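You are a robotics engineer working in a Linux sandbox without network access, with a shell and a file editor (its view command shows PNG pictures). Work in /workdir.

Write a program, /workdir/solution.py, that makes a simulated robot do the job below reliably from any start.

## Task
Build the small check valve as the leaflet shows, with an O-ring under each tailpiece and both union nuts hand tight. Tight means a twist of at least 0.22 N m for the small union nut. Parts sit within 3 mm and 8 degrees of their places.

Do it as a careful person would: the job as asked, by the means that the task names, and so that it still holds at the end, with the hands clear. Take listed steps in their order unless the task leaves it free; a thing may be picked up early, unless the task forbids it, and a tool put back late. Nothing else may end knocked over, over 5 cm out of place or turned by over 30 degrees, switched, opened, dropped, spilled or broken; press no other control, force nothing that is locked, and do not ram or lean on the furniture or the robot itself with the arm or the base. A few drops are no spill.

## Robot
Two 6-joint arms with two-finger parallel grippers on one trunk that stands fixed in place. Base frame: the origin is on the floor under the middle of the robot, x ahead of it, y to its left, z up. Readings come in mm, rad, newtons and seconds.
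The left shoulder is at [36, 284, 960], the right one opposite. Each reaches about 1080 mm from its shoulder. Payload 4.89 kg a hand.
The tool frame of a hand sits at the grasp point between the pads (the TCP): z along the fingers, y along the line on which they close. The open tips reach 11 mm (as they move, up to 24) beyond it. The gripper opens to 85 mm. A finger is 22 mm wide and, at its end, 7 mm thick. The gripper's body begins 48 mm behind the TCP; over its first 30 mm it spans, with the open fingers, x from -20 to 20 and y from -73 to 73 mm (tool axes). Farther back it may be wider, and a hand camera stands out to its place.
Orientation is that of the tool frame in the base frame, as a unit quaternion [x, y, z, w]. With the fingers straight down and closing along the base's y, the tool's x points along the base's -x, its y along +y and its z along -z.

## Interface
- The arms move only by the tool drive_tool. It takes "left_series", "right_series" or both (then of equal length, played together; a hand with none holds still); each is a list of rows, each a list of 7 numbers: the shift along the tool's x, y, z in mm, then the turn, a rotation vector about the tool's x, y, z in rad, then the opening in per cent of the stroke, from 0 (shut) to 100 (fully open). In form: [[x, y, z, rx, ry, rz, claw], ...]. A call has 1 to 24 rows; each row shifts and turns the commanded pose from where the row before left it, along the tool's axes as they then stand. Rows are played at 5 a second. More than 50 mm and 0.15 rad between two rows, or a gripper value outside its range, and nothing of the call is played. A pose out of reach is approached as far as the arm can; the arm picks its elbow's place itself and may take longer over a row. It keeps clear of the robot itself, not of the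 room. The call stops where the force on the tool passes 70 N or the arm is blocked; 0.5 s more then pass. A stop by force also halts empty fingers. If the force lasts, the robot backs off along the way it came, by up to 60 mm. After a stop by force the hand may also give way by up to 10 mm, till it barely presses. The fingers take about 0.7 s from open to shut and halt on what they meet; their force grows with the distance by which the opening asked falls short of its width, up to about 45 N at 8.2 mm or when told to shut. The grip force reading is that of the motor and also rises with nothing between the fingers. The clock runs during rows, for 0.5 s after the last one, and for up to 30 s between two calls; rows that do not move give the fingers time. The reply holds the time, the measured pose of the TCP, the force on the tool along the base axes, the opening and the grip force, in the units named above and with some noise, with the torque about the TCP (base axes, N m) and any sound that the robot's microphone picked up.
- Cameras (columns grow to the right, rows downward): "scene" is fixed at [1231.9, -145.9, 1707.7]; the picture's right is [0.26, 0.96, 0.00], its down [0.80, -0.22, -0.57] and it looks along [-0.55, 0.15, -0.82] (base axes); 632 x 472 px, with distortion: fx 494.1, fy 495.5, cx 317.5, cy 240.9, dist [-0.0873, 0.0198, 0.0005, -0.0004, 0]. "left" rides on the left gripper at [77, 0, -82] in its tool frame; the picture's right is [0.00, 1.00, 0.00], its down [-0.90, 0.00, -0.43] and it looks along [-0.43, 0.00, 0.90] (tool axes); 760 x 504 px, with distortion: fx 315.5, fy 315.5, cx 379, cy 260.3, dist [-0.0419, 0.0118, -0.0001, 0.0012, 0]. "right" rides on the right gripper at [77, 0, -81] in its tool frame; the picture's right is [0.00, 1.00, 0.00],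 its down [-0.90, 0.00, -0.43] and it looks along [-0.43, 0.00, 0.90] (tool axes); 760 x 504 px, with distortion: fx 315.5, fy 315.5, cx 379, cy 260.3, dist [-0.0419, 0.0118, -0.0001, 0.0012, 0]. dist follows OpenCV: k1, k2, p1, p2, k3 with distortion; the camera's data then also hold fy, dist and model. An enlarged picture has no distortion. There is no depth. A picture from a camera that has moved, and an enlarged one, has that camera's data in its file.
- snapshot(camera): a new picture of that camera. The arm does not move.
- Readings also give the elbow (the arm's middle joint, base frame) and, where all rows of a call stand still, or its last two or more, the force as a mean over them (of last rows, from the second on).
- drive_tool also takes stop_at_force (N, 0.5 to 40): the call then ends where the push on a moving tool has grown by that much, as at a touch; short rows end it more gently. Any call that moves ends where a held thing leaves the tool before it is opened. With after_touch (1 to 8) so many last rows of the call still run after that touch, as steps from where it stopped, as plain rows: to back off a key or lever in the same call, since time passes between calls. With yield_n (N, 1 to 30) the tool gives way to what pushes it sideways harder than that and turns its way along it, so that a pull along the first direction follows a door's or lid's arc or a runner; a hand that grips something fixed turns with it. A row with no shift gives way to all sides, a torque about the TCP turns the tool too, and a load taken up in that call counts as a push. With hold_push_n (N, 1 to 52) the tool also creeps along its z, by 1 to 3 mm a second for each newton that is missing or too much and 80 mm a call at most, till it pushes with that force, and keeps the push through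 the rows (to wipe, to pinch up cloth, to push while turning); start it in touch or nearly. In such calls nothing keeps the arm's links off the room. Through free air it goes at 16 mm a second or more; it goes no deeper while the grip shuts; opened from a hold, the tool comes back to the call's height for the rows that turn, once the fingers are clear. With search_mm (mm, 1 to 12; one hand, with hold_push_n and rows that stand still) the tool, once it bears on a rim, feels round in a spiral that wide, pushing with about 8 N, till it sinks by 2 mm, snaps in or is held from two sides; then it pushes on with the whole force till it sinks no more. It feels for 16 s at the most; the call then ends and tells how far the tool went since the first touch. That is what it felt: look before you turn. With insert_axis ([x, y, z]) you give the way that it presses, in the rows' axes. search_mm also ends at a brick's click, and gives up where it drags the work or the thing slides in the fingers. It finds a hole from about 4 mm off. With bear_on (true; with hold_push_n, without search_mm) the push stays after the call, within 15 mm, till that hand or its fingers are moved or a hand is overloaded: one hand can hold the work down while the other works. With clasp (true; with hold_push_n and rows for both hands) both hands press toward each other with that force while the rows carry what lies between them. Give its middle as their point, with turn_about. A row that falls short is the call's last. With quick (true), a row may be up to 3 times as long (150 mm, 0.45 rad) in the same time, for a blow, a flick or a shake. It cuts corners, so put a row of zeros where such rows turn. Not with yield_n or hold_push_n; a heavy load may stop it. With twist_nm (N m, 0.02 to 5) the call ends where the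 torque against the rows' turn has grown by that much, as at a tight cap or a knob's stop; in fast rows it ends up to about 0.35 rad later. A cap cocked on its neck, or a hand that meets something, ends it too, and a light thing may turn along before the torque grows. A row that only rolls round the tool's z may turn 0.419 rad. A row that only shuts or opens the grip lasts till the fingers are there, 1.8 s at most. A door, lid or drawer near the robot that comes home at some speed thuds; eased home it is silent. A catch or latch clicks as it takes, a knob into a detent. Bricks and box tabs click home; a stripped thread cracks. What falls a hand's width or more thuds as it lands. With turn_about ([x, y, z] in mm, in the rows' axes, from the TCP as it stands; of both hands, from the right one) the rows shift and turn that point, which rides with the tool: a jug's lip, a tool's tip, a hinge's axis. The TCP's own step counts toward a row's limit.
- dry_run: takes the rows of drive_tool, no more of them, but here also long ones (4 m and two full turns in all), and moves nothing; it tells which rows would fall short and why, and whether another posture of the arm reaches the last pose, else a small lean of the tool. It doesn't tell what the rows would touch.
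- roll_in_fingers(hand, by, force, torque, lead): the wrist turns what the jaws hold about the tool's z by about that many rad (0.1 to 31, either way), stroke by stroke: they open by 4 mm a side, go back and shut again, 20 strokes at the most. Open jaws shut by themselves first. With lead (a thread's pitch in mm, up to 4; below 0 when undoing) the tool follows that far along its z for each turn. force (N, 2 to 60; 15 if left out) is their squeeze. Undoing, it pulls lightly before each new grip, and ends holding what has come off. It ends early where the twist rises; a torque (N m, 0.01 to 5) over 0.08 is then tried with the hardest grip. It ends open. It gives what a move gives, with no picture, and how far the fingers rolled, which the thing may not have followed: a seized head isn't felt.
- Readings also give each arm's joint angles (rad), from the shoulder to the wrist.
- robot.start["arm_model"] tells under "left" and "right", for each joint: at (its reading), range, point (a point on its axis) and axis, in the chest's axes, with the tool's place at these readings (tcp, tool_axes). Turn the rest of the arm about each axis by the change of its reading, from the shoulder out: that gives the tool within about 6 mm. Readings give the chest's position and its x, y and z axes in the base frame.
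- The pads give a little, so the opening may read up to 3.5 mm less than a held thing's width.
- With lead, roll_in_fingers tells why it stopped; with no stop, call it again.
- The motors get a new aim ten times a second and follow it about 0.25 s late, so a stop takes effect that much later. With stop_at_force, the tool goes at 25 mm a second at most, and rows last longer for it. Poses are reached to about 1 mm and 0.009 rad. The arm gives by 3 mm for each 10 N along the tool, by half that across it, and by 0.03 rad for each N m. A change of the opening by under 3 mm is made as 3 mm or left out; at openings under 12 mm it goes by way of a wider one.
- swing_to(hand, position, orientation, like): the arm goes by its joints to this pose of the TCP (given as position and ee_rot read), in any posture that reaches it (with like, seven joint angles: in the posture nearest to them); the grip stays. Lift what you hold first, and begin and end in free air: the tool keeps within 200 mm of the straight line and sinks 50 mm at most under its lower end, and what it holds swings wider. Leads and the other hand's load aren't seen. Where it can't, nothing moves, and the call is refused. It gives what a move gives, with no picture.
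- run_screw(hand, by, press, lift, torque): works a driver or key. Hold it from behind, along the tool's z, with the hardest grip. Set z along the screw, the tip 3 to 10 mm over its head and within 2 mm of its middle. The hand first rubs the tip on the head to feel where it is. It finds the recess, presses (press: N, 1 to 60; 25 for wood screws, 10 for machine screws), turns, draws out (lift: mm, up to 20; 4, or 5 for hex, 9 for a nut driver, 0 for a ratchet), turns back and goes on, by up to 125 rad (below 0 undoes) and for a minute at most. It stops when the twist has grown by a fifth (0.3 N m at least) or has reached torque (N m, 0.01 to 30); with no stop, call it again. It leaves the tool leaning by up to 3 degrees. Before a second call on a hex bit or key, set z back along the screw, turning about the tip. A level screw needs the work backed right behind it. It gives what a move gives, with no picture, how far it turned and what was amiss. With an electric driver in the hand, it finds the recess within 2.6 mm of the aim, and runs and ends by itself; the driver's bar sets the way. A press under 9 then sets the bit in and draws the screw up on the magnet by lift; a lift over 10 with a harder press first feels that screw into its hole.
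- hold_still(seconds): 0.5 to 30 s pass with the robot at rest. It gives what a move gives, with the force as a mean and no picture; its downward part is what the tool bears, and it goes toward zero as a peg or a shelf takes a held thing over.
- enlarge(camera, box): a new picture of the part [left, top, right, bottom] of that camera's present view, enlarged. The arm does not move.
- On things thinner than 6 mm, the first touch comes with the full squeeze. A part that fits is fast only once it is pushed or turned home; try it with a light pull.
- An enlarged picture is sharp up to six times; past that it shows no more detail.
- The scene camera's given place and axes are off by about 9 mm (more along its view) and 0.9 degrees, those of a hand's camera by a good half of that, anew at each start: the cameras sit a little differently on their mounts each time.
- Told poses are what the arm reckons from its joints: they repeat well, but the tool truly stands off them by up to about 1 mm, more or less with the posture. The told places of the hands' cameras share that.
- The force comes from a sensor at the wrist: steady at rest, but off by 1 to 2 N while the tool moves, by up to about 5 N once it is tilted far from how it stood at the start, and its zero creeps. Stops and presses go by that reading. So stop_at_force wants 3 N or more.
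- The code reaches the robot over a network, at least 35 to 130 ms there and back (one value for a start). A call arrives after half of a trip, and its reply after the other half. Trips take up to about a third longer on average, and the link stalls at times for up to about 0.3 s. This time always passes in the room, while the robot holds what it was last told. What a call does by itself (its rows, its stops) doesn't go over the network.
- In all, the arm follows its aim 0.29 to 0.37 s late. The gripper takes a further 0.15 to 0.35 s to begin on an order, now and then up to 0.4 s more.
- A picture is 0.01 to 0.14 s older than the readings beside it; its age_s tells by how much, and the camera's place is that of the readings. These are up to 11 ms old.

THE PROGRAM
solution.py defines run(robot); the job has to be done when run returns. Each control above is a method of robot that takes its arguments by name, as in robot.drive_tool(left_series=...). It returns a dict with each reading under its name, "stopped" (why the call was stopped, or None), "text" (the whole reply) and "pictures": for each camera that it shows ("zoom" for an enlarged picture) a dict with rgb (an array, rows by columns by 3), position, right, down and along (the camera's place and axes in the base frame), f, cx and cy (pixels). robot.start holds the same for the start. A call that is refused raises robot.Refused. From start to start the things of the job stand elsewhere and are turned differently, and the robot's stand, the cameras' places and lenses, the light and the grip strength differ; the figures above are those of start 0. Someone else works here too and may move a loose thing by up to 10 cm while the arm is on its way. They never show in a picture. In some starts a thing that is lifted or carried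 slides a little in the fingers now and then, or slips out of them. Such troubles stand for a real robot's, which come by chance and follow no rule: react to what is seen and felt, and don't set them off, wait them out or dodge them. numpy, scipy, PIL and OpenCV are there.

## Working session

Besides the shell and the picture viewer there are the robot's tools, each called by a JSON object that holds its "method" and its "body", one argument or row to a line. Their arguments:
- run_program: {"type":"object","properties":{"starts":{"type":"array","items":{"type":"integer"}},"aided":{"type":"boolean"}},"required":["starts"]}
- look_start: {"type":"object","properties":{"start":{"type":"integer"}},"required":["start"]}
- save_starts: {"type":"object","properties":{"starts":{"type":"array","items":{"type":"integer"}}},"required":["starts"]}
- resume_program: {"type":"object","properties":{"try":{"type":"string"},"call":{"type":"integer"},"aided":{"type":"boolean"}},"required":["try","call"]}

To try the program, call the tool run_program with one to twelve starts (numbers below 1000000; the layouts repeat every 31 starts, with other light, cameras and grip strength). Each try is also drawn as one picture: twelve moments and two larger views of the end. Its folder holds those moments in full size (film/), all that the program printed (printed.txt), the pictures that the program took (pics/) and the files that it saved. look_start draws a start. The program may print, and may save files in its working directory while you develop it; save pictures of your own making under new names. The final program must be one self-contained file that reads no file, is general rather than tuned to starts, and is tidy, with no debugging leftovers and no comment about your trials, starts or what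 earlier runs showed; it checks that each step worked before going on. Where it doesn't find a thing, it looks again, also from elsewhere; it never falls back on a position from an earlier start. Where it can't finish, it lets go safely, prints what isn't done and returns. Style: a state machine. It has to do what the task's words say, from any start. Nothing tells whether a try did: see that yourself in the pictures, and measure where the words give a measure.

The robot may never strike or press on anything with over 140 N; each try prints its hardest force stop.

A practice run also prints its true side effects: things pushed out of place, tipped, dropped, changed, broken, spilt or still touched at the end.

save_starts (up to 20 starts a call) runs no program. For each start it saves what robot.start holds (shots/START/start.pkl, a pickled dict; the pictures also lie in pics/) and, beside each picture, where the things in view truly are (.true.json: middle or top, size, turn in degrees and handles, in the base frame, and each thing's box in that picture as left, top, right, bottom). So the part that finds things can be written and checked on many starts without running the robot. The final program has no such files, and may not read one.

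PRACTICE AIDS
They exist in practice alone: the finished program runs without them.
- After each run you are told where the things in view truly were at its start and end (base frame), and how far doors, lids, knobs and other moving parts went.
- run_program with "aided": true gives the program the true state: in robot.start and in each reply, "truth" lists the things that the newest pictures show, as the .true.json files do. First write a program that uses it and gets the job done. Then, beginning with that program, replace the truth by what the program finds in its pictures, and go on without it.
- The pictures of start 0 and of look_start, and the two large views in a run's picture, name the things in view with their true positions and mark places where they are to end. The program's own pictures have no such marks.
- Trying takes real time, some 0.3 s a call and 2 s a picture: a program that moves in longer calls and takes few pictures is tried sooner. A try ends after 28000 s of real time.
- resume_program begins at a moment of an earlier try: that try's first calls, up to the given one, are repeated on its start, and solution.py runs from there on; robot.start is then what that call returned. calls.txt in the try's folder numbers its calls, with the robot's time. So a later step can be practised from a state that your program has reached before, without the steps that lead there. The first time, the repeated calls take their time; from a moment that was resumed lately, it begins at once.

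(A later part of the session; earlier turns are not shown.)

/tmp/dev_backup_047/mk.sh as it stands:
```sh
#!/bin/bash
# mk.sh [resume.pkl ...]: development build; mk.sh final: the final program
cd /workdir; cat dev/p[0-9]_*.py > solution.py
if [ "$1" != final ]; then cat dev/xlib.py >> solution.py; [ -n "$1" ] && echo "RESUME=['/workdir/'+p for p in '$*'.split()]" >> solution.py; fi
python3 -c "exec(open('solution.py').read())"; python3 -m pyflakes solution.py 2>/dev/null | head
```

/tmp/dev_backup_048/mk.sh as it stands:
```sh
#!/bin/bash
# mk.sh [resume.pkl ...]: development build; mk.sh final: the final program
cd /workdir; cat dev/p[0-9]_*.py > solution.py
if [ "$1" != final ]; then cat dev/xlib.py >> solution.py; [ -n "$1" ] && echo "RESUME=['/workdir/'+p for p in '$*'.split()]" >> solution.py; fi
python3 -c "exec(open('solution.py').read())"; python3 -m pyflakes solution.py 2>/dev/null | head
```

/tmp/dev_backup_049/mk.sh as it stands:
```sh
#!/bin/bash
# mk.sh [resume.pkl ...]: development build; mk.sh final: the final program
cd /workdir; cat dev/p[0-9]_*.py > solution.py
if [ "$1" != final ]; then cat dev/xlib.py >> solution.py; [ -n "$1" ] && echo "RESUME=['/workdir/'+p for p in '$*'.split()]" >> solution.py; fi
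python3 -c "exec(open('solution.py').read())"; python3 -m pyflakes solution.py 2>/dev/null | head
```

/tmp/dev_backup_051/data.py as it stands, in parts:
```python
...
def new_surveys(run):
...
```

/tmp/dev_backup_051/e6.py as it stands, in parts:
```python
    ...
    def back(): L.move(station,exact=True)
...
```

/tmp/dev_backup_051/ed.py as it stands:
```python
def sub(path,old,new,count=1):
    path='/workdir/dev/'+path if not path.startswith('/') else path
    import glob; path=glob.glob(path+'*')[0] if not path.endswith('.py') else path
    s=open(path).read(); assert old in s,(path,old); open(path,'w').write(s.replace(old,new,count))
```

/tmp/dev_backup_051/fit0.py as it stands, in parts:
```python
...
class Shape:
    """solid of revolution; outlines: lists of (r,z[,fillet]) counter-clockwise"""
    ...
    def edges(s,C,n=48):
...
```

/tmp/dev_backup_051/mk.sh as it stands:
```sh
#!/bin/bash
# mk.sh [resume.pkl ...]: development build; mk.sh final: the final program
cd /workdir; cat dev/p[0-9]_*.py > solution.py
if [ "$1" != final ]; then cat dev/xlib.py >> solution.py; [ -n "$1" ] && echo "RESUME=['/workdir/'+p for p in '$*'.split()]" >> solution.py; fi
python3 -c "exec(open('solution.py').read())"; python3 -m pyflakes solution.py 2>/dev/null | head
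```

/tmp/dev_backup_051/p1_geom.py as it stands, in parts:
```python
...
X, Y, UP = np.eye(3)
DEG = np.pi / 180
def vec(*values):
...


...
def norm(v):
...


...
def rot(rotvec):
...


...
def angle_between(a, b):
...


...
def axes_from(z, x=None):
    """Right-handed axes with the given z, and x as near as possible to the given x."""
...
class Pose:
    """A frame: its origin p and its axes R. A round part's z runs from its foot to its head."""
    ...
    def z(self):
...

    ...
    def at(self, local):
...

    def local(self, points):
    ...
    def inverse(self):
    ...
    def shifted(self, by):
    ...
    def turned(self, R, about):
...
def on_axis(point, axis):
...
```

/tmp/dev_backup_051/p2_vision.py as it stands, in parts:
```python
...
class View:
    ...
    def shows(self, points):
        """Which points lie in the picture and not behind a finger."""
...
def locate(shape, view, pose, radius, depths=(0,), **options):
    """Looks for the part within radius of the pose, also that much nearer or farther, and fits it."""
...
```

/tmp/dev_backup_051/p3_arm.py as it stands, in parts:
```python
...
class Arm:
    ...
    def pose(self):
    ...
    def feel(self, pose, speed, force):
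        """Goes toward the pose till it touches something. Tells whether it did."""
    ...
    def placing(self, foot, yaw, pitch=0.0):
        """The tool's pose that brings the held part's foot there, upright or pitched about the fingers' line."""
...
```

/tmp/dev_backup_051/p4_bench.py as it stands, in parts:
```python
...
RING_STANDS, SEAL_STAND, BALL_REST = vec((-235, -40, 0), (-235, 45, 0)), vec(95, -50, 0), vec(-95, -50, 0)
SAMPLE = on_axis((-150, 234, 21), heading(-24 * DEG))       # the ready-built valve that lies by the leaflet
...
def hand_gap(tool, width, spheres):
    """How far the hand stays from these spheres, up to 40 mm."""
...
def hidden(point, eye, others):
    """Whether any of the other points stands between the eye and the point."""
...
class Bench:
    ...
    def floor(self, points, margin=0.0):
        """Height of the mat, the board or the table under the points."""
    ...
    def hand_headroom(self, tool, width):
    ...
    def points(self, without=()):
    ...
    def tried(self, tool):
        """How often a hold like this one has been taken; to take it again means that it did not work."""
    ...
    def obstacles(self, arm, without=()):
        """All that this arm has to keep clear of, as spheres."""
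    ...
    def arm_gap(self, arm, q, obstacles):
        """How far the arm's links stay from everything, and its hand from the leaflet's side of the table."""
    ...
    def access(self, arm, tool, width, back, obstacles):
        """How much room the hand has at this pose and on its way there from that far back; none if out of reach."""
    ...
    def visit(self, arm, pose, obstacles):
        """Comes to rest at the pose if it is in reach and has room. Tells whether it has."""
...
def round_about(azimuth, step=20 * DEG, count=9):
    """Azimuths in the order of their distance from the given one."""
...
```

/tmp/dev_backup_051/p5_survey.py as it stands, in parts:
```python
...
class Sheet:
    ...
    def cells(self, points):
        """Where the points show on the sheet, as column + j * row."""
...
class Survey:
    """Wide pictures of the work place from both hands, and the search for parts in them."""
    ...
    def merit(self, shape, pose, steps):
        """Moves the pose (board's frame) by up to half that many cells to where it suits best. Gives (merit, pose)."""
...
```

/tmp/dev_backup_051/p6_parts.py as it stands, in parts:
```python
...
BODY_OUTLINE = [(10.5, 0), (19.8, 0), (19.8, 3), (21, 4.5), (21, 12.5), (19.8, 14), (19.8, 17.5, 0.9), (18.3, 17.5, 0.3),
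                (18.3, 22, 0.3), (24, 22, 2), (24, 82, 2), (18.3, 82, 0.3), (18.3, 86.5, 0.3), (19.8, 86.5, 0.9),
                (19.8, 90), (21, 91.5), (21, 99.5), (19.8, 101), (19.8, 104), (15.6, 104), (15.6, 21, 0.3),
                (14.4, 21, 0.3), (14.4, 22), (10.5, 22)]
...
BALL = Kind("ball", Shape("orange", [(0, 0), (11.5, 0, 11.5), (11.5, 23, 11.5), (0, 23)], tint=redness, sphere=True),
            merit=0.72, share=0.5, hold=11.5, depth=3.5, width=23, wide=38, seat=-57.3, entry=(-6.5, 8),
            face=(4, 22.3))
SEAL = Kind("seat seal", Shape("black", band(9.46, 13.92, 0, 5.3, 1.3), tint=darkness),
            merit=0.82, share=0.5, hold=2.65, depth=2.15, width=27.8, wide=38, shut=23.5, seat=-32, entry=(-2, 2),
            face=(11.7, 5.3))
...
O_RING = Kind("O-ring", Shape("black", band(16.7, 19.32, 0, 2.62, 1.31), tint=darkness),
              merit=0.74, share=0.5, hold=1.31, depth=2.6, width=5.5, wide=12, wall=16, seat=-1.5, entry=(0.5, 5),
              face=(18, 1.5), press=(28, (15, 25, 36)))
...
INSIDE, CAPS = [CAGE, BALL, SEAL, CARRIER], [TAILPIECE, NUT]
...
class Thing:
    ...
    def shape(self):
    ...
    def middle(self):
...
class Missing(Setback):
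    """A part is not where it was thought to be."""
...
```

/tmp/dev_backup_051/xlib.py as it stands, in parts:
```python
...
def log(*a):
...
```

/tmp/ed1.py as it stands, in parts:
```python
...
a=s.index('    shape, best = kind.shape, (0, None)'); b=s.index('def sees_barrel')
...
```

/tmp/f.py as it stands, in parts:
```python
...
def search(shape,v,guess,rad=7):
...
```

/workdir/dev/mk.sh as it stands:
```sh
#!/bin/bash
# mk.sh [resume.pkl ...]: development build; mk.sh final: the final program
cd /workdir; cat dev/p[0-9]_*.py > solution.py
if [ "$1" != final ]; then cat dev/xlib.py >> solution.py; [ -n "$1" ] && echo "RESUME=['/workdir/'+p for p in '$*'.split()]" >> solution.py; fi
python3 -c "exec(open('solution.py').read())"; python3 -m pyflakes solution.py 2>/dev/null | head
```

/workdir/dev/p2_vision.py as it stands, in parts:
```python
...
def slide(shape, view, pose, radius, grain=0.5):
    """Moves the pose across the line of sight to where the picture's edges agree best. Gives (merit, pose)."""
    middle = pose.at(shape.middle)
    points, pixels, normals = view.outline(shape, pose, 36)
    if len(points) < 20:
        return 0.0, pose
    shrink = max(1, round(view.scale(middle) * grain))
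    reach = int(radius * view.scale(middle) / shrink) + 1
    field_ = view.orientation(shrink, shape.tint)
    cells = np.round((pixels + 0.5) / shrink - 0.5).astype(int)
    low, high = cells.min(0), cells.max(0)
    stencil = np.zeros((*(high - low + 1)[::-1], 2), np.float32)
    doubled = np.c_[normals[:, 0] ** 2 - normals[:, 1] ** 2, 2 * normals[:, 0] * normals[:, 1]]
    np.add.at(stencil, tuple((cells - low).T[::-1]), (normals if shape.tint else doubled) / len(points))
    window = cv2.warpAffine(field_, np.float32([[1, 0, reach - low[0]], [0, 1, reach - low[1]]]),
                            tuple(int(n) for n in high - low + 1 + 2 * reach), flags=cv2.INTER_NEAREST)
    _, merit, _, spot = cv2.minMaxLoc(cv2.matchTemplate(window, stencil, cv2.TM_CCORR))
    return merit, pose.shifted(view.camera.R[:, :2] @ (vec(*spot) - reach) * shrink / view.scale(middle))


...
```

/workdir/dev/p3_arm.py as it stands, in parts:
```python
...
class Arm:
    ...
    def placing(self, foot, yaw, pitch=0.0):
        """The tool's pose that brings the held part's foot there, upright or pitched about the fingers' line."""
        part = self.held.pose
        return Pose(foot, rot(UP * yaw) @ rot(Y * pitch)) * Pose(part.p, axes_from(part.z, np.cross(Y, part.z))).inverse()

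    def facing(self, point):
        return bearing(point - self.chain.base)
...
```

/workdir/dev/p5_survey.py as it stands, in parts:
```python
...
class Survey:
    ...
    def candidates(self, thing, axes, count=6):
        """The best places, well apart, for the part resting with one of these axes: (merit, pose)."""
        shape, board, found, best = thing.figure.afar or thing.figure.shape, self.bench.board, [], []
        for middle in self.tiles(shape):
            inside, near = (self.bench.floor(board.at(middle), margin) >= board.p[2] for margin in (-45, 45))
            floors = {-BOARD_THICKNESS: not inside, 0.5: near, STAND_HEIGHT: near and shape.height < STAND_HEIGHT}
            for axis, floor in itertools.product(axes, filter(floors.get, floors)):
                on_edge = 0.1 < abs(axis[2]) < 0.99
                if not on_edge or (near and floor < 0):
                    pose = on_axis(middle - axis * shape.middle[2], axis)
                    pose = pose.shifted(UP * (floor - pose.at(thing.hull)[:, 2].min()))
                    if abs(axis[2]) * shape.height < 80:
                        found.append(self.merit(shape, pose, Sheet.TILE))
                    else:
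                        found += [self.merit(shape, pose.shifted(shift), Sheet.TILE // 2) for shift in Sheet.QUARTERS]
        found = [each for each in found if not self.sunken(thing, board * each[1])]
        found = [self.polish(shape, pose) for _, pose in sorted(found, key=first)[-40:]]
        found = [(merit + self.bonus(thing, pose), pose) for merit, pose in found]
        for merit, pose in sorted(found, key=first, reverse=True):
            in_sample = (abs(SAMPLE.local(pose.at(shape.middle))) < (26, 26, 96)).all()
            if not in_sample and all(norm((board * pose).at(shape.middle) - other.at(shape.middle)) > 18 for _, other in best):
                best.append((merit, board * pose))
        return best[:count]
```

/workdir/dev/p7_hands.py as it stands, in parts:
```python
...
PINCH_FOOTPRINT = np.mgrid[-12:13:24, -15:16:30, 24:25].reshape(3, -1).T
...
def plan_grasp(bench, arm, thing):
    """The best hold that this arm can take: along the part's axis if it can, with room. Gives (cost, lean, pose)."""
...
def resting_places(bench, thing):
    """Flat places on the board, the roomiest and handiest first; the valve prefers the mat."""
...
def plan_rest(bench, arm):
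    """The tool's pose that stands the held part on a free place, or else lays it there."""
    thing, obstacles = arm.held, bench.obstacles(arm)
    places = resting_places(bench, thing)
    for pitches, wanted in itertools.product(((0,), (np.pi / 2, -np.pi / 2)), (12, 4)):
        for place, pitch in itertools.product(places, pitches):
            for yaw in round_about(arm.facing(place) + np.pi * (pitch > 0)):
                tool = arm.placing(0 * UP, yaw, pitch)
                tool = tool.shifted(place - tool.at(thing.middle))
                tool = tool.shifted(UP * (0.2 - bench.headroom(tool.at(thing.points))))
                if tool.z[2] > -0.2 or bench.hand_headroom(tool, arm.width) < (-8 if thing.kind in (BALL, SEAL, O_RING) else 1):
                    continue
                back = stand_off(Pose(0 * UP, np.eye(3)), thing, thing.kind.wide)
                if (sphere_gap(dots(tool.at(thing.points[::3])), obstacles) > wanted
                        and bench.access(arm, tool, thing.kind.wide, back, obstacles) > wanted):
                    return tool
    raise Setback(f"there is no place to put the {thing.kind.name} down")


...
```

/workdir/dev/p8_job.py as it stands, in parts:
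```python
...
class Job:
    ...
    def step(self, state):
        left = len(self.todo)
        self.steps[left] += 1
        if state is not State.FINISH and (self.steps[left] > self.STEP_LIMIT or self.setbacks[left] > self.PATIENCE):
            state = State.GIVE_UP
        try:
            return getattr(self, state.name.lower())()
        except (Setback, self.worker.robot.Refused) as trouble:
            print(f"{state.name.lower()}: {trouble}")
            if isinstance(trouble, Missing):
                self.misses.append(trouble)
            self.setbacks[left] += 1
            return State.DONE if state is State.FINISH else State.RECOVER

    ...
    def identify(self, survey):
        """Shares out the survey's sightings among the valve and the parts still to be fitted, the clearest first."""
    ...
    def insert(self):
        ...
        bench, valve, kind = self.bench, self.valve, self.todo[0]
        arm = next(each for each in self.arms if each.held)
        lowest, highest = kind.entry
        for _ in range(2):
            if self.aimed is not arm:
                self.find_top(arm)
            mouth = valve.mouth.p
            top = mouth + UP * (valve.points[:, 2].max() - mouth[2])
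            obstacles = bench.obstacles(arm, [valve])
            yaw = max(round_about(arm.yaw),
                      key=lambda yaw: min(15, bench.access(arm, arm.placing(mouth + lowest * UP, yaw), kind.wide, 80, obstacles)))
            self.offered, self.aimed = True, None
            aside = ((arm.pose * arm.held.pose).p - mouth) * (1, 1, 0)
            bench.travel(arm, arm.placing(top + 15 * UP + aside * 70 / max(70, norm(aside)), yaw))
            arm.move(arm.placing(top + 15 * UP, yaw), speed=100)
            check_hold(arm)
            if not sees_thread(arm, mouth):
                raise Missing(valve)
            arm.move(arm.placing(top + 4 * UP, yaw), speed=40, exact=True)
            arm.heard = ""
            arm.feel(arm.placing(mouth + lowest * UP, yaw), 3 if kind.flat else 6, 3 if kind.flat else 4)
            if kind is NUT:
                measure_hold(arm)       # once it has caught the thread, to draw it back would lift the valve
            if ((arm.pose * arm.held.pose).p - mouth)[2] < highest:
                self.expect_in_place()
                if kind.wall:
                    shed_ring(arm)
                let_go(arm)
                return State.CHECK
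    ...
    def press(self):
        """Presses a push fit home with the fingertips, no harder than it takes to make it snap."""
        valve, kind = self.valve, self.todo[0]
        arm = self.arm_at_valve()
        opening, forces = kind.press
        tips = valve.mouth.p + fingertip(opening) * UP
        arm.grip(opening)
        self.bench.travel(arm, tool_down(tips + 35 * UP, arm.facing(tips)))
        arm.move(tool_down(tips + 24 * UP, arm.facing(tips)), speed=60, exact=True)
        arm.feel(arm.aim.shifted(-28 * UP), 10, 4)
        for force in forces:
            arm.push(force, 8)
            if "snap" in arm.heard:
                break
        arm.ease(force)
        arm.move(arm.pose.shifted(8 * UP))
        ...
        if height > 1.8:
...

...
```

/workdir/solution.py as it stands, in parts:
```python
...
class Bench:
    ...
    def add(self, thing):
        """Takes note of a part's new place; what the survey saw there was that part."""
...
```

View /workdir/runs/052_start225/film.png

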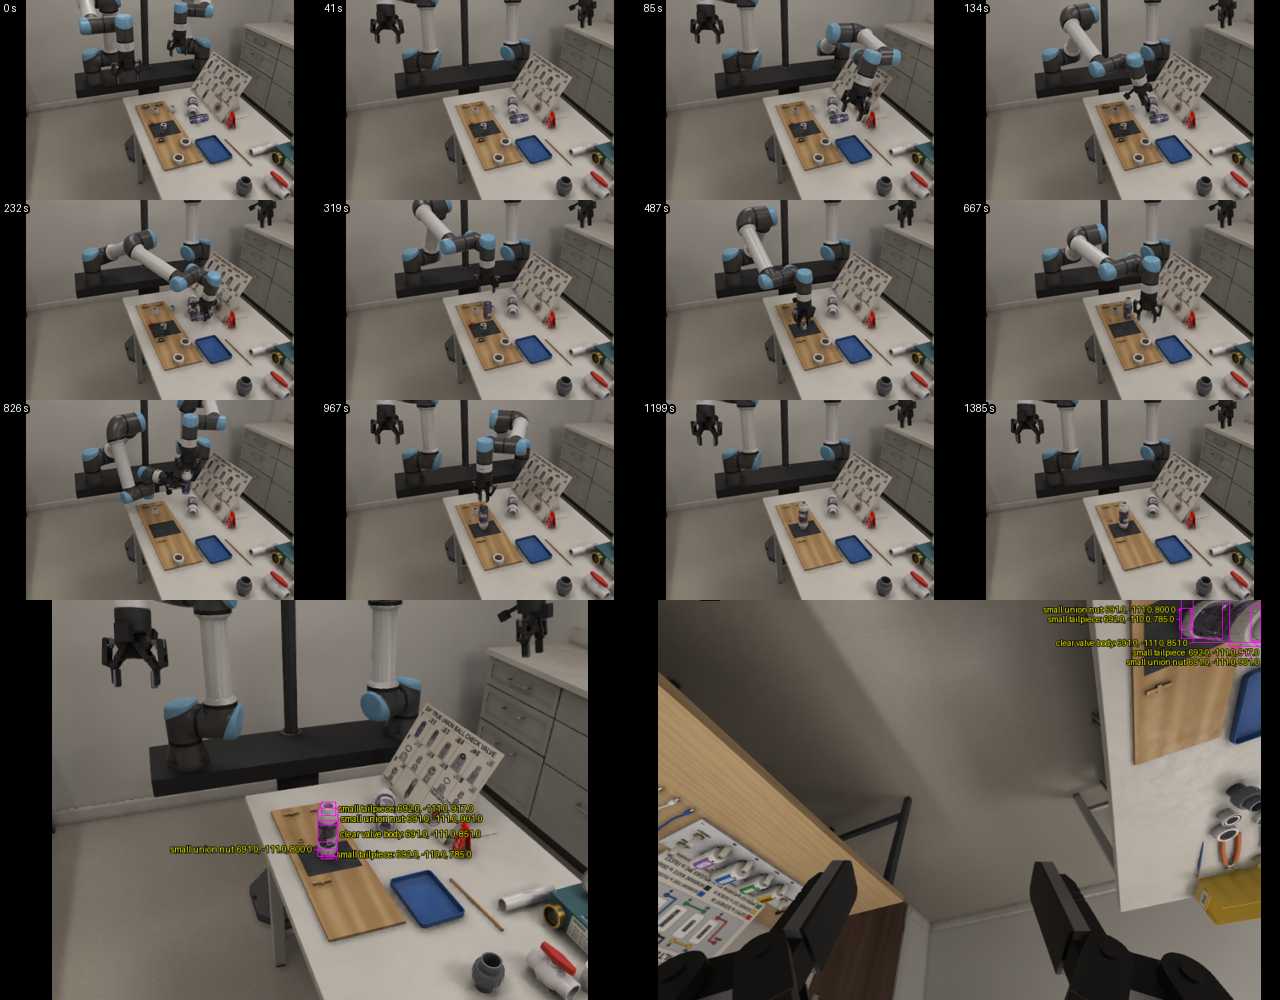

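```bash
cd /workdir; cp -r dev /tmp/dev_backup_052; cat dev/p1_geom.py; dev/mk.sh final; awk 'length>120' solution.py | wc -l; awk 'length>125' solution.py | wc -l; awk '{ if (length>m) m=length } END {print m}' solution.py; python3 - <<'EOF'
import ast,re,collections
src=open('/workdir/solution.py').read(); tree=ast.parse(src)
words=collections.Counter(re.findall(r'[A-Za-z_]\w*',src))
names=set()
for n in ast.walk(tree):
    if isinstance(n,(ast.FunctionDef,ast.ClassDef)): names.add(n.name)
    if isinstance(n,ast.Name) and isinstance(n.ctx,ast.Store): names.add(n.id)
    if isinstance(n,ast.Attribute) and isinstance(n.ctx,ast.Store): names.add(n.attr)
    if isinstance(n,ast.alias): names.add((n.asname or n.name).split('.')[0])
    if isinstance(n,ast.arg): names.add(n.arg)
print([n for n in names if words[n]<2])
for f in ast.walk(tree):
    if isinstance(f,ast.FunctionDef):
        st={n.id for n in ast.walk(f) if isinstance(n,ast.Name) and isinstance(n.ctx,ast.Store)}|{a.arg for a in f.args.args}
        ld={n.id for n in ast.walk(f) if isinstance(n,ast.Name) and isinstance(n.ctx,ast.Load)}
        u=st-ld-{'_','self'}
        if u: print(f.name,u)
loads={n.attr for n in ast.walk(tree) if isinstance(n,ast.Attribute) and isinstance(n.ctx,ast.Load)}
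print({n.attr for n in ast.walk(tree) if isinstance(n,ast.Attribute) and isinstance(n.ctx,ast.Store)}-loads)
EOF
```

```text
import functools
import itertools
from collections import Counter
from dataclasses import dataclass, field, replace
from enum import Enum, auto

import cv2
import numpy as np
from numpy.lib.stride_tricks import sliding_window_view
from scipy.optimize import least_squares
from scipy.spatial import KDTree
from scipy.spatial.distance import cdist
from scipy.spatial.transform import Rotation

# ---------------------------------------------------------------- geometry (mm, rad)

X, Y, UP = np.eye(3)
DEG = np.pi / 180


def vec(*values):
    return np.array(values, float)


def first(items):
    return items[0]


def norm(v):
    return np.linalg.norm(v, axis=-1)


def unit(v):
    v = np.asarray(v, float)
    return v / np.maximum(norm(v), 1e-12)[..., None]


def heading(angle):
    return vec(np.cos(angle), np.sin(angle), 0)


def rot(rotvec):
    return cv2.Rodrigues(np.asarray(rotvec, float))[0]


def rotvec(matrix):
    return Rotation.from_matrix(matrix).as_rotvec()


def angle_between(a, b):
    return np.arctan2(norm(np.cross(a, b)), np.dot(a, b))


def turn_onto(a, b):
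    """The smallest rotation that takes direction a to direction b."""
    return rot(unit(np.cross(a, b)) * angle_between(a, b))


def axes_from(z, x=None):
    """Right-handed axes with the given z, and x as near as possible to the given x."""
    z = unit(z)
    if x is None:
        x = vec(1, 0, 0) if abs(z[0]) < 0.9 else vec(0, 1, 0)
    x = unit(x - z * np.dot(x, z))
    return np.column_stack([x, np.cross(z, x), z])


@dataclass
class Pose:
    """A frame: its origin p and its axes R. A round part's z runs from its foot to its head."""
    p: np.ndarray
    R: np.ndarray

    @property
    def z(self):
        return self.R[:, 2]

    def __mul__(self, other):
        return Pose(self.at(other.p), self.R @ other.R)

    def at(self, local):
        return self.p + np.asarray(local, float) @ self.R.T

    def local(self, points):
        return (np.asarray(points, float) - self.p) @ self.R

    def inverse(self):
        return Pose(-self.p @ self.R, self.R.T)

    def shifted(self, by):
        return Pose(self.p + by, self.R)

    def turned(self, R, about):
        return Pose(about + R @ (self.p - about), R @ self.R)

    def toward(self, other, share):
        return Pose(self.p + share * (other.p - self.p), self.R @ rot(share * rotvec(self.R.T @ other.R)))


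def wrapped(angle):
    return (angle + np.pi) % (2 * np.pi) - np.pi


def bearing(direction):
    return np.arctan2(direction[1], direction[0])


def on_axis(point, axis):
    return Pose(np.asarray(point, float), axes_from(axis))


class Chain:
    """Forward and inverse kinematics of one arm, from the robot's own arm model."""
    JOINTS = [0, 1, 3, 4, 5, 6]

    def __init__(self, model, chest):
        self.q0 = np.array(model["at"])[self.JOINTS]
        self.low, self.high = np.array(model["range"])[self.JOINTS].T
        self.points = chest.at(np.array(model["point"])[self.JOINTS])
        self.axes = unit(np.array(model["axis"])[self.JOINTS] @ chest.R.T)
        self.tool = chest * Pose(np.array(model["tcp"]), Rotation.from_matrix(model["tool_axes"]).as_matrix().T)
        self.base = self.points[0]

    def forward(self, q):
        """The tool's pose, and a point on and the direction of each joint's axis."""
        R, t = np.eye(3), np.zeros(3)
        points, axes = np.empty((6, 3)), np.empty((6, 3))
        for i in range(6):
            points[i], axes[i] = R @ self.points[i] + t, R @ self.axes[i]
            R = R @ rot(self.axes[i] * (q[i] - self.q0[i]))
            t = points[i] - R @ self.points[i]
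        return Pose(t, R) * self.tool, points, axes

    def solve(self, pose, q):
        """Joint angles for the pose in the posture of q, well inside the limits, or None."""
        q = np.array(q, float)
        for _ in range(40):
            tool, points, axes = self.forward(q)
            error = np.r_[(pose.p - tool.p) / 300, rotvec(pose.R @ tool.R.T)]
            if norm(error) < 1e-4:
                q[5] = wrapped(q[5])
                inside = np.all((q > self.low + 0.03) & (q < self.high - 0.03))
                return q if inside and q[2] > 0.2 and 0.4 < q[4] < np.pi - 0.4 else None
            J = np.c_[np.cross(axes, tool.p - points) / 300, axes].T
            step = J.T @ np.linalg.solve(J @ J.T + 1e-4 * np.eye(6), error)
            q += step * min(1, 0.6 / abs(step).max())
            q[2], q[4] = max(q[2], 0.1), np.clip(q[4], 0.2, np.pi - 0.2)
        return None

    def seed(self, pose):
        """Elbow-up joint angles from which the search for this pose converges."""
        reach = pose.p - 240 * pose.z - self.base
        swing = bearing(reach) * self.axes[0, 2] - np.arcsin(134 / max(norm(reach[:2]), 140))
        return vec(swing, 0.3, 1.4, 1.7 + np.arccos(np.clip(-pose.z[2], -1, 1)), np.pi / 2, 0)

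    def reach(self, pose):
        """Joint angles for the pose, or None."""
        return self.solve(pose, self.seed(pose)) if norm(pose.p - 240 * pose.z - self.base) < 930 else None
26
8
130
['fetch', 'turn_over', '__mul__', 'screw', 'tighten', 'give_up', 'check', 'finish']
set()
```

```bash
cd /workdir; python3 - <<'EOF'
import re,glob
for f in sorted(glob.glob('runs/052_start*/log.txt')):
    seq=[];
    for l in open(f):
        if 'twist [' in l:
            m=re.search(r'twist \[\s*(\S+)\s+(\S+)\s+(\S+?)\s*\] \[\s*(\S+)\s+(\S+)\s+(\S+?)\s*\] q6 (\S+)',l); seq.append((float(m.group(3)),float(m.group(6))))
        if 'nut tight' in l:
            print(f[14:17],' '.join('%.2f'%a for a,b in seq[-13:]),'|',l.split()[-3]); seq=[]
EOF
```

```text
217 -0.19 0.17 0.23 0.23 0.32 0.30 0.41 | 0.39
217 -0.19 0.24 0.16 0.26 0.31 0.29 0.38 | 0.39
218 -0.22 0.13 0.26 0.28 0.33 0.37 | 0.36
218 -0.14 0.18 0.21 0.24 0.26 0.25 0.28 0.18 0.39 0.40 | 0.38
220 -0.23 0.21 0.21 0.11 0.30 0.31 | 0.34
220 -0.22 0.18 0.22 0.27 0.27 0.32 0.22 0.20 0.32 0.38 | 0.39
221 -0.17 0.25 0.29 0.28 0.24 0.32 0.41 | 0.40
221 -0.17 0.22 0.24 0.27 0.33 0.35 0.15 0.27 0.25 0.39 0.40 | 0.36
222 -0.18 0.22 0.28 0.29 0.28 0.39 0.42 | 0.39
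222 -0.19 0.20 0.14 0.29 0.32 0.37 0.37 | 0.35
223 -0.16 0.22 0.23 0.27 0.30 0.20 0.30 0.41 | 0.41
223 -0.20 0.12 0.14 0.27 0.20 0.25 0.38 0.40 | 0.39
224 -0.26 0.21 0.16 0.24 0.36 0.33 | 0.36
224 -0.24 0.19 0.22 0.21 0.32 0.32 0.27 0.39 0.38 | 0.39
225 -0.23 0.12 0.25 0.11 0.27 0.29 0.35 | 0.37
225 -0.22 0.22 0.24 0.19 0.28 0.23 0.20 0.21 0.25 0.23 0.80 | 0.81
226 -0.22 0.18 0.07 0.24 0.31 0.35 | 0.36
226 -0.21 0.19 0.24 0.09 0.10 0.25 0.33 0.40 | 0.40
227 -0.22 0.17 0.23 0.20 0.29 0.36 | 0.39
227 -0.20 0.15 0.14 0.29 0.22 0.28 0.41 | 0.41
228 -0.19 0.20 0.25 0.29 0.32 0.24 0.39 0.41 | 0.40
228 -0.22 0.26 0.28 0.31 0.33 0.37 | 0.36
229 -0.19 0.22 0.18 0.28 0.24 0.34 0.36 | 0.36
229 -0.19 0.23 0.27 0.27 0.21 0.36 0.33 0.28 0.28 0.29 0.74 | 0.72
```

```bash
cd /workdir; awk 'length>120 {print FILENAME":"FNR": "$0}' dev/p[0-9]_*.py
```

```text
dev/p2_vision.py:19:         self.radius, self.base, self.height = self.corners[:, 0].max(), self.corners[:, 1].min(), np.ptp(self.corners[:, 1])
dev/p3_arm.py:159:         return Pose(foot, rot(UP * yaw) @ rot(Y * pitch)) * Pose(part.p, axes_from(part.z, np.cross(Y, part.z))).inverse()
dev/p4_bench.py:83:         fixed += [] if any(thing.kind.flat for thing in without) else [stands, self.board.at(BALL_REST + 0.4 * self.STAND)]
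dev/p4_bench.py:124:         gaps = [hand_gap(tool, arm.spread, obstacles), self.hand_headroom(tool, arm.spread), self.arm_gap(arm, q, obstacles)]
dev/p4_bench.py:192:             if not (target and hidden(point, (pose * arm.mount).p, self.points([target]))) and self.visit(arm, pose, obstacles):
dev/p5_survey.py:64:             real, imaginary = (cv2.GaussianBlur(part.astype(np.float32), (0, 0), 0.6) for part in (ways.real, ways.imag))
dev/p5_survey.py:73:         return cv2.warpAffine(image, vec((scale, 0, origin.real), (0, scale, origin.imag)), image.shape[1::-1], flags=flags)
dev/p5_survey.py:81:         """Whether the part shows, and how well edges and colour agree with it, for a square of shifts by whole cells."""
dev/p5_survey.py:105:     layers = {sheet: np.dstack([sheet.edges(darkness).real, sheet.edges(darkness).imag, sheet.shown]) for sheet in sheets}
dev/p5_survey.py:151:         return max((self.merit(shape, pose.turned(rot(UP * turn), pose.at(shape.middle)), 6) for turn in turns), key=first)
dev/p5_survey.py:197:             if not in_sample and all(norm((board * pose).at(shape.middle) - other.at(shape.middle)) > 18 for _, other in best):
dev/p6_parts.py:34: BODY_OUTLINE = [(10.5, 0), (19.8, 0), (19.8, 3), (21, 4.5), (21, 12.5), (19.8, 14), (19.8, 17.5, 0.9), (18.3, 17.5, 0.3),
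dev/p6_parts.py:42:                     shape=Shape("purple", [(r, 104 - z, *fillet) for r, z, *fillet in BODY_OUTLINE[::-1]], tint=purpleness,
dev/p6_parts.py:123:         caps = [(part.kind, round(part.pose.p[2], 1), round(part.pose.z[2])) for part in self.fitted if part.kind in CAPS]
dev/p7_hands.py:14:         return np.median([(tool * arm.mount).at(sighting) - stands[index] for tool, sighting, index in seen] or [0 * UP], 0)
dev/p7_hands.py:16:     for azimuth, slant, distance in ((0, 25, 330), (-side, 25, 235), (0, 49, 260), (0, -8, 250), (side, 25, 235), (0, 26, 168)):
dev/p7_hands.py:22:                 share, ring = locate(O_RING.shape, view, on_axis(guess, UP), radius, range(-28, 29, 7), firmness=(0.003, 1e3))
dev/p7_hands.py:154:                 if kind is not O_RING and norm(miss[:2]) < slack and miss[2] < rise and angle_between(pose.z, UP) < tilt:
dev/p7_hands.py:192:             cost = 12 * (kind.depth - depth) + 0.2 * (abs(lean) / DEG + tilt) + 2 * tool.R[:, 0] @ facing + 30 * (step % 2)
dev/p7_hands.py:243:         others = (locate(shape, view, guess.turned(rot(arm.pose.R @ tilt), near), 11, (-8, 0, 8)) for tilt in (0 * Y, *tilts))
dev/p7_hands.py:356:                 if tool.z[2] > -0.2 or bench.hand_headroom(tool, arm.width) < (-8 if thing.kind in (BALL, SEAL, O_RING) else 1):
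dev/p7_hands.py:375:     """Opens the fingers. The ring may cling to the inner one, so that comes back over its place till it has slid off."""
dev/p8_job.py:152:             return plan_grasp(self.bench, arm, thing)[0] + 25 * relay + 4 * arm.parked + arm.distance(thing.middle) / 100
dev/p8_job.py:253:                       key=lambda yaw: min(15, bench.access(arm, arm.placing(mouth + lowest * UP, yaw), kind.wide, 80, obstacles)))
dev/p8_job.py:342:         """Sets the open fingers squarely round the nut, alone or on the valve, and winds the wrist back. Gives its pose."""
dev/p8_job.py:468:         print("not done:", ", ".join([f"fitting the {kind.name}" for kind in self.todo] + ["standing the valve on the board"]))
```

```bash
cd /workdir; grep -h "feel press" runs/05[0-2]_start*/log.txt | awk '{print $5}' | sort | uniq -c; grep -h "feel press" runs/05[0-2]_start*/log.txt | sed 's/\[ */[/g; s/  */ /g' | awk 'NR%2==1{print $9}' | tr -d ']' | sort -n | tr '\n' ' '; echo; grep -h "feel press" runs/05[0-2]_start*/log.txt | sed 's/\[ */[/g; s/  */ /g' | awk 'NR%2==0{print $9}' | tr -d ']' | sort -n | tr '\n' ' '; grep -c "feel press" runs/05[0-2]_start*/log.txt | awk -F: '{printf "%s ",$2}'
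```

```text
    184 True
3.3 3.4 3.5 3.5 3.6 3.6 3.7 3.7 3.7 3.8 3.9 3.9 3.9 3.9 3.9 3.9 3.9 3.9 4. 4. 4.1 4.1 4.1 4.1 4.1 4.1 4.1 4.2 4.2 4.2 4.2 4.2 4.2 4.2 4.2 4.2 4.2 4.2 4.2 4.3 4.3 4.3 4.3 4.3 4.3 4.4 4.4 4.4 4.4 4.5 4.5 4.5 4.5 4.5 4.5 4.5 4.6 4.6 4.6 4.6 4.6 4.6 4.6 4.7 4.7 4.8 4.8 4.8 4.8 4.8 4.8 4.8 4.8 4.9 4.9 4.9 4.9 4.9 5. 5. 5. 5. 5. 5. 5.1 5.1 5.1 5.1 5.2 5.3 5.4 14.6 
9.8 11.3 11.4 11.6 11.6 11.7 11.7 11.7 11.8 11.8 11.9 12. 12. 12. 12.1 12.2 12.5 12.7 12.8 12.9 12.9 13. 13.1 13.2 13.4 13.4 13.5 13.6 13.6 13.6 13.6 13.8 13.8 13.8 13.8 13.8 13.8 13.9 13.9 13.9 13.9 13.9 14. 14. 14. 14. 14. 14. 14. 14. 14. 14.1 14.1 14.1 14.1 14.1 14.1 14.1 14.1 14.1 14.1 14.2 14.2 14.2 14.3 14.3 14.3 14.4 14.4 14.4 14.5 14.5 14.5 14.6 14.6 14.6 14.6 14.8 14.9 14.9 15. 15. 15. 15.1 15.2 15.2 15.2 15.3 15.3 15.6 15.9 16. 6 6 4 6 6 6 6 6 6 6 6 6 6 6 4 6 0 6 6 0 4 4 6 6 6 6 6 6 6 6 6 6 6 6 
```

```bash
cd /workdir; python3 - <<'EOF'
exec(open('/workdir/dev/ed.py').read())
sub('p1_','import functools','''"""Builds the small true union check valve as its leaflet shows.

The hand cameras are calibrated on the O-rings and survey the bench. Every part is measured from near by, picked up,
measured again in the fingers, lowered into the standing valve and then looked for in its place. Each union nut is
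tightened by one hand while the other holds the barrel. After any setback the hands are freed and the bench is surveyed
anew. The state machine is the class Job, at the end.
"""
import functools''')
sub('p1_','''def rot(rotvec):
    return cv2.Rodrigues(np.asarray(rotvec, float))[0]''','''def rot(vector):
    return cv2.Rodrigues(np.asarray(vector, float))[0]''')
sub('p2_','''        self.radius, self.base, self.height = self.corners[:, 0].max(), self.corners[:, 1].min(), np.ptp(self.corners[:, 1])
''','''        self.radius, self.base = self.corners[:, 0].max(), self.corners[:, 1].min()
        self.height = np.ptp(self.corners[:, 1])
''')
sub('p3_','''        part = self.held.pose
        return Pose(foot, rot(UP * yaw) @ rot(Y * pitch)) * Pose(part.p, axes_from(part.z, np.cross(Y, part.z))).inverse()
''','''        part = self.held.pose
        part = Pose(part.p, axes_from(part.z, np.cross(Y, part.z)))
        return Pose(foot, rot(UP * yaw) @ rot(Y * pitch)) * part.inverse()
''')
sub('p4_','''        fixed += [] if any(thing.kind.flat for thing in without) else [stands, self.board.at(BALL_REST + 0.4 * self.STAND)]
''','''        if not any(thing.kind.flat for thing in without):
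            fixed += [stands, self.board.at(BALL_REST + 0.4 * self.STAND)]
''')
sub('p4_','''        gaps = [hand_gap(tool, arm.spread, obstacles), self.hand_headroom(tool, arm.spread), self.arm_gap(arm, q, obstacles)]
''','''        gaps = [hand_gap(tool, arm.spread, obstacles), self.hand_headroom(tool, arm.spread),
                self.arm_gap(arm, q, obstacles)]
''')
sub('p4_','''            if not (target and hidden(point, (pose * arm.mount).p, self.points([target]))) and self.visit(arm, pose, obstacles):
''','''            blind = target and hidden(point, (pose * arm.mount).p, self.points([target]))
            if not blind and self.visit(arm, pose, obstacles):
''')
sub('p5_','''            real, imaginary = (cv2.GaussianBlur(part.astype(np.float32), (0, 0), 0.6) for part in (ways.real, ways.imag))
''','''            real, imaginary = (cv2.GaussianBlur(np.float32(part), (0, 0), 0.6) for part in (ways.real, ways.imag))
''')
sub('p5_','''        return cv2.warpAffine(image, vec((scale, 0, origin.real), (0, scale, origin.imag)), image.shape[1::-1], flags=flags)
''','''        warp = vec((scale, 0, origin.real), (0, scale, origin.imag))
        return cv2.warpAffine(image, warp, image.shape[1::-1], flags=flags)
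''')
sub('p5_','Whether the part shows, and how well edges and colour agree with it, for a square of shifts by whole cells.','Whether the part shows, and how well edges and colour agree, for a square of shifts by whole cells.')
sub('p5_','''    layers = {sheet: np.dstack([sheet.edges(darkness).real, sheet.edges(darkness).imag, sheet.shown]) for sheet in sheets}
''','''    layers = {each: np.dstack([each.edges(darkness).real, each.edges(darkness).imag, each.shown]) for each in sheets}
''')
sub('p5_','''        return max((self.merit(shape, pose.turned(rot(UP * turn), pose.at(shape.middle)), 6) for turn in turns), key=first)
''','''        poses = (pose.turned(rot(UP * turn), pose.at(shape.middle)) for turn in turns)
        return max((self.merit(shape, each, 6) for each in poses), key=first)
''')
sub('p5_','''            in_sample = (abs(SAMPLE.local(pose.at(shape.middle))) < (26, 26, 96)).all()
            if not in_sample and all(norm((board * pose).at(shape.middle) - other.at(shape.middle)) > 18 for _, other in best):
                best.append((merit, board * pose))
        return best[:count]''','''            middle = pose.at(shape.middle)
            in_sample = (abs(SAMPLE.local(middle)) < (26, 26, 96)).all()
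            if not in_sample and all(norm(middle - other.at(shape.middle)) > 18 for _, other in best):
                best.append((merit, pose))
        return [(merit, board * pose) for merit, pose in best[:count]]''')
sub('p6_','''BODY_OUTLINE = [(10.5, 0), (19.8, 0), (19.8, 3), (21, 4.5), (21, 12.5), (19.8, 14), (19.8, 17.5, 0.9), (18.3, 17.5, 0.3),
                (18.3, 22, 0.3), (24, 22, 2), (24, 82, 2), (18.3, 82, 0.3), (18.3, 86.5, 0.3), (19.8, 86.5, 0.9),
                (19.8, 90), (21, 91.5), (21, 99.5), (19.8, 101), (19.8, 104), (15.6, 104), (15.6, 21, 0.3),
                (14.4, 21, 0.3), (14.4, 22), (10.5, 22)]''','''BODY_OUTLINE = [(10.5, 0), (19.8, 0), (19.8, 3), (21, 4.5), (21, 12.5), (19.8, 14), (19.8, 17.5, 0.9),
                (18.3, 17.5, 0.3), (18.3, 22, 0.3), (24, 22, 2), (24, 82, 2), (18.3, 82, 0.3), (18.3, 86.5, 0.3),
                (19.8, 86.5, 0.9), (19.8, 90), (21, 91.5), (21, 99.5), (19.8, 101), (19.8, 104), (15.6, 104),
                (15.6, 21, 0.3), (14.4, 21, 0.3), (14.4, 22), (10.5, 22)]''')
sub('p6_','''                    shape=Shape("purple", [(r, 104 - z, *fillet) for r, z, *fillet in BODY_OUTLINE[::-1]], tint=purpleness,
                                clear=True))''','''                    shape=Shape("purple", [(r, 104 - z, *fillet) for r, z, *fillet in BODY_OUTLINE[::-1]],
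                                tint=purpleness, clear=True))''')
sub('p6_','''        caps = [(part.kind, round(part.pose.p[2], 1), round(part.pose.z[2])) for part in self.fitted if part.kind in CAPS]
''','''        caps = [(part.kind, round(part.pose.p[2], 1), round(part.pose.z[2]))
                for part in self.fitted if part.kind in CAPS]
''')
sub('p7_','''        return np.median([(tool * arm.mount).at(sighting) - stands[index] for tool, sighting, index in seen] or [0 * UP], 0)

    for azimuth, slant, distance in ((0, 25, 330), (-side, 25, 235), (0, 49, 260), (0, -8, 250), (side, 25, 235), (0, 26, 168)):
''','''        shifts = [(tool * arm.mount).at(sighting) - stands[index] for tool, sighting, index in seen]
        return np.median(shifts or [0 * UP], 0)

    looks = (0, 25, 330), (-side, 25, 235), (0, 49, 260), (0, -8, 250), (side, 25, 235), (0, 26, 168)
    for azimuth, slant, distance in looks:
''')
sub('p7_','''                share, ring = locate(O_RING.shape, view, on_axis(guess, UP), radius, range(-28, 29, 7), firmness=(0.003, 1e3))
''','''                share, ring = locate(O_RING.shape, view, on_axis(guess, UP), radius, range(-28, 29, 7),
                                     firmness=(0.003, 1e3))
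''')
sub('p7_','''                if kind is not O_RING and norm(miss[:2]) < slack and miss[2] < rise and angle_between(pose.z, UP) < tilt:
''','''                near = norm(miss[:2]) < slack and miss[2] < rise and angle_between(pose.z, UP) < tilt
                if near and kind is not O_RING:
''')
sub('p7_','''            cost = 12 * (kind.depth - depth) + 0.2 * (abs(lean) / DEG + tilt) + 2 * tool.R[:, 0] @ facing + 30 * (step % 2)
            straddles = np.ptp(bench.floor(tool.at(PINCH_FOOTPRINT))) > 0 and bench.hand_headroom(tool, kind.wide) < 4
            options.append((cost + 15 * (straddles + bench.tried(tool)), abs(lean), tool.shifted(depth * tool.z)))
''','''            cost = 12 * (kind.depth - depth) + 0.2 * (abs(lean) / DEG + tilt) + 2 * tool.R[:, 0] @ facing
            straddles = np.ptp(bench.floor(tool.at(PINCH_FOOTPRINT))) > 0 and bench.hand_headroom(tool, kind.wide) < 4
            cost += 30 * (step % 2) + 15 * (straddles + bench.tried(tool))
            options.append((cost, abs(lean), tool.shifted(depth * tool.z)))
''')
sub('p7_','''        others = (locate(shape, view, guess.turned(rot(arm.pose.R @ tilt), near), 11, (-8, 0, 8)) for tilt in (0 * Y, *tilts))
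        other_share, other = max(others, key=first)
''','''        guesses = (guess.turned(rot(arm.pose.R @ tilt), near) for tilt in (0 * Y, *tilts))
        other_share, other = max((locate(shape, view, each, 11, (-8, 0, 8)) for each in guesses), key=first)
''')
sub('p7_','''    places = resting_places(bench, thing)
''','''    places, least_headroom = resting_places(bench, thing), -8 if thing.kind in (BALL, SEAL, O_RING) else 1
''')
sub('p7_','''< (-8 if thing.kind in (BALL, SEAL, O_RING) else 1):''','''< least_headroom:''')
sub('p7_','Opens the fingers. The ring may cling to the inner one, so that comes back over its place till it has slid off.','Opens the fingers. The ring may cling to the inner one, which comes back over its place till it slides off.')
sub('p8_','''            return plan_grasp(self.bench, arm, thing)[0] + 25 * relay + 4 * arm.parked + arm.distance(thing.middle) / 100
''','''            effort = 25 * relay + 4 * arm.parked + arm.distance(thing.middle) / 100
            return plan_grasp(self.bench, arm, thing)[0] + effort
''')
sub('p8_','''            obstacles = bench.obstacles(arm, [valve])
            yaw = max(round_about(arm.yaw),
                      key=lambda yaw: min(15, bench.access(arm, arm.placing(mouth + lowest * UP, yaw), kind.wide, 80, obstacles)))
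''','''            foot, obstacles = mouth + lowest * UP, bench.obstacles(arm, [valve])
            yaw = max(round_about(arm.yaw),
                      key=lambda each: min(15, bench.access(arm, arm.placing(foot, each), kind.wide, 80, obstacles)))
''')
sub('p8_','arm.feel(arm.placing(mouth + lowest * UP, yaw), 3','arm.feel(arm.placing(foot, yaw), 3')
sub('p8_','Sets the open fingers squarely round the nut, alone or on the valve, and winds the wrist back. Gives its pose.','Sets the open fingers squarely round the nut, with the wrist wound back. Gives the nut\'s pose.')
sub('p8_','''        print("not done:", ", ".join([f"fitting the {kind.name}" for kind in self.todo] + ["standing the valve on the board"]))
''','''        steps = [f"fitting the {kind.name}" for kind in self.todo] + ["standing the valve on the board"]
        print("not done:", ", ".join(steps))
''')
sub('p8_','''        arm.feel(arm.aim.shifted(-28 * UP), 10, 4)
''','''        if not arm.feel(arm.aim.shifted(-28 * UP), 10, 4):
            raise Missing(valve)
''')
sub('p8_','except (Setback, self.worker.robot.Refused) as trouble:','except (Setback, ValueError, self.worker.robot.Refused) as trouble:')
EOF
awk 'length>120 {print FILENAME":"FNR": "$0}' dev/p[0-9]_*.py; dev/mk.sh; cat dev/e35.py; cat > /tmp/t.py <<'EOF'
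exec(open('/workdir/dev/data.py').read())
run='/workdir/runs/052_start225'
for job,vs in new_surveys(run):
    s=Survey(job.bench,[vs[:3],vs[3:]]); print([(t.kind.name,t.middle.round()) for t in job.identify(s)])
EOF
python3 /tmp/t.py; grep survey runs/052_start225/log.txt
```

```text
# regression of the survey: identify() on stored surveys against the truth recorded next
exec(open('/workdir/dev/data.py').read())
from multiprocessing import Pool
def one(run):
    out=[]
    try: S=list(new_surveys(run))
    except Exception as e: return []
    R=records(run); txt=open(run+'/log.txt').read()
    for k,(job,vs) in enumerate(S[:MAXS]):
        b=job.bench; b.__dict__.setdefault('holds',[])
        T={}
        for r in R:
            if r['views'][0]>vs[-1].n:
                for t in r['truth']: T.setdefault((t['name'],tuple(np.round(vec(*t['centre'])/6))),t)
        sv=Survey(b,[vs[:3],vs[3:]]); F=job.identify(sv); s=''
        for t in F:
            d=min([norm(vec(*x['centre'])-t.middle) for x in T.values() if NAMES[x['name']]==t.kind.name],default=99)
            if d>15: s+=' | %s? %s t%d'%(t.kind.name,t.middle.round(),t.tilt/DEG)
        if len(F)<len(job.todo)+1: s+=' | %d missing'%(len(job.todo)+1-len(F))
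        if CAGE in job.todo:
            C=sv.candidates(Thing(CAGE),resting_axes(Thing(CAGE))[0]); s+=' cage %.2f %.2f'%(C[0][0],C[1][0])
        out.append('%s v%d%s'%(run[-11:],vs[0].n,s))
    return out
MAXS=int(sys.argv[1])
if __name__=='__main__':
    with Pool(4) as P:
        for o in P.imap(one,sorted(sum((glob.glob('/workdir/runs/%s'%a.replace('_','_start')) for a in sys.argv[2:]),[]))):
            for s in o: print(s,flush=True)
[('body', array([692., 102., 785.])), ('union nut', array([856., -54., 783.])), ('union nut', array([ 951., -128.,  783.])), ('ball', array([ 645., -161.,  783.])), ('tailpiece', array([535.,  -4., 781.])), ('tailpiece', array([ 532., -112.,  785.])), ('carrier', array([ 697., -114.,  784.])), ('O-ring', array([465., -65., 781.])), ('seat seal', array([ 795., -160.,  782.])), ('O-ring', array([ 465., -151.,  781.])), ('cage', array([ 750., -138.,  796.]))]
[('body', array([671., 119., 785.])), ('union nut', array([856., -54., 783.])), ('union nut', array([ 951., -128.,  783.])), ('tailpiece', array([535.,  -4., 781.])), ('ball', array([ 643., -161.,  783.])), ('tailpiece', array([ 534., -112.,  785.])), ('O-ring', array([465., -65., 781.])), ('carrier', array([ 697., -114.,  784.])), ('seat seal', array([ 795., -160.,  782.])), ('cage', array([ 750., -138.,  796.])), ('O-ring', array([ 465., -151.,  781.]))]
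[('body', array([ 690., -114.,  850.])), ('union nut', array([464.,   1., 786.]))]
62 105s   survey body [692 102 785] t90 | n nut [856 -54 783] t0 | n nut [ 951 -128  783] t0 | ball [ 645 -161  783] t0 | piece [535  -4 781] t21 | piece [ 532 -112  785] t0 | rrier [ 697 -114  784] t0 | -ring [465 -65 781] t0 |  seal [ 795 -160  782] t0 | -ring [ 465 -151  781] t0 | cage [ 750 -138  796] t0
105 192s   survey body [671 119 785] t90 | n nut [856 -54 783] t0 | n nut [ 951 -128  783] t0 | piece [535  -4 781] t21 | ball [ 643 -161  783] t0 | piece [ 534 -112  785] t0 | -ring [465 -65 781] t0 | rrier [ 697 -114  784] t0 |  seal [ 795 -160  782] t0 | cage [ 750 -138  796] t0 | -ring [ 465 -151  781] t0
735 1216s   survey body [ 690 -114  850] t0 | n nut [464   1 786] t90
```

```bash
cd /workdir; dev/mk.sh final; wc solution.py; grep -n "open(\|pickle\|truth" solution.py | head; cp solution.py /tmp/final_053.py
```

```text
  2189  13243 109083 solution.py
```

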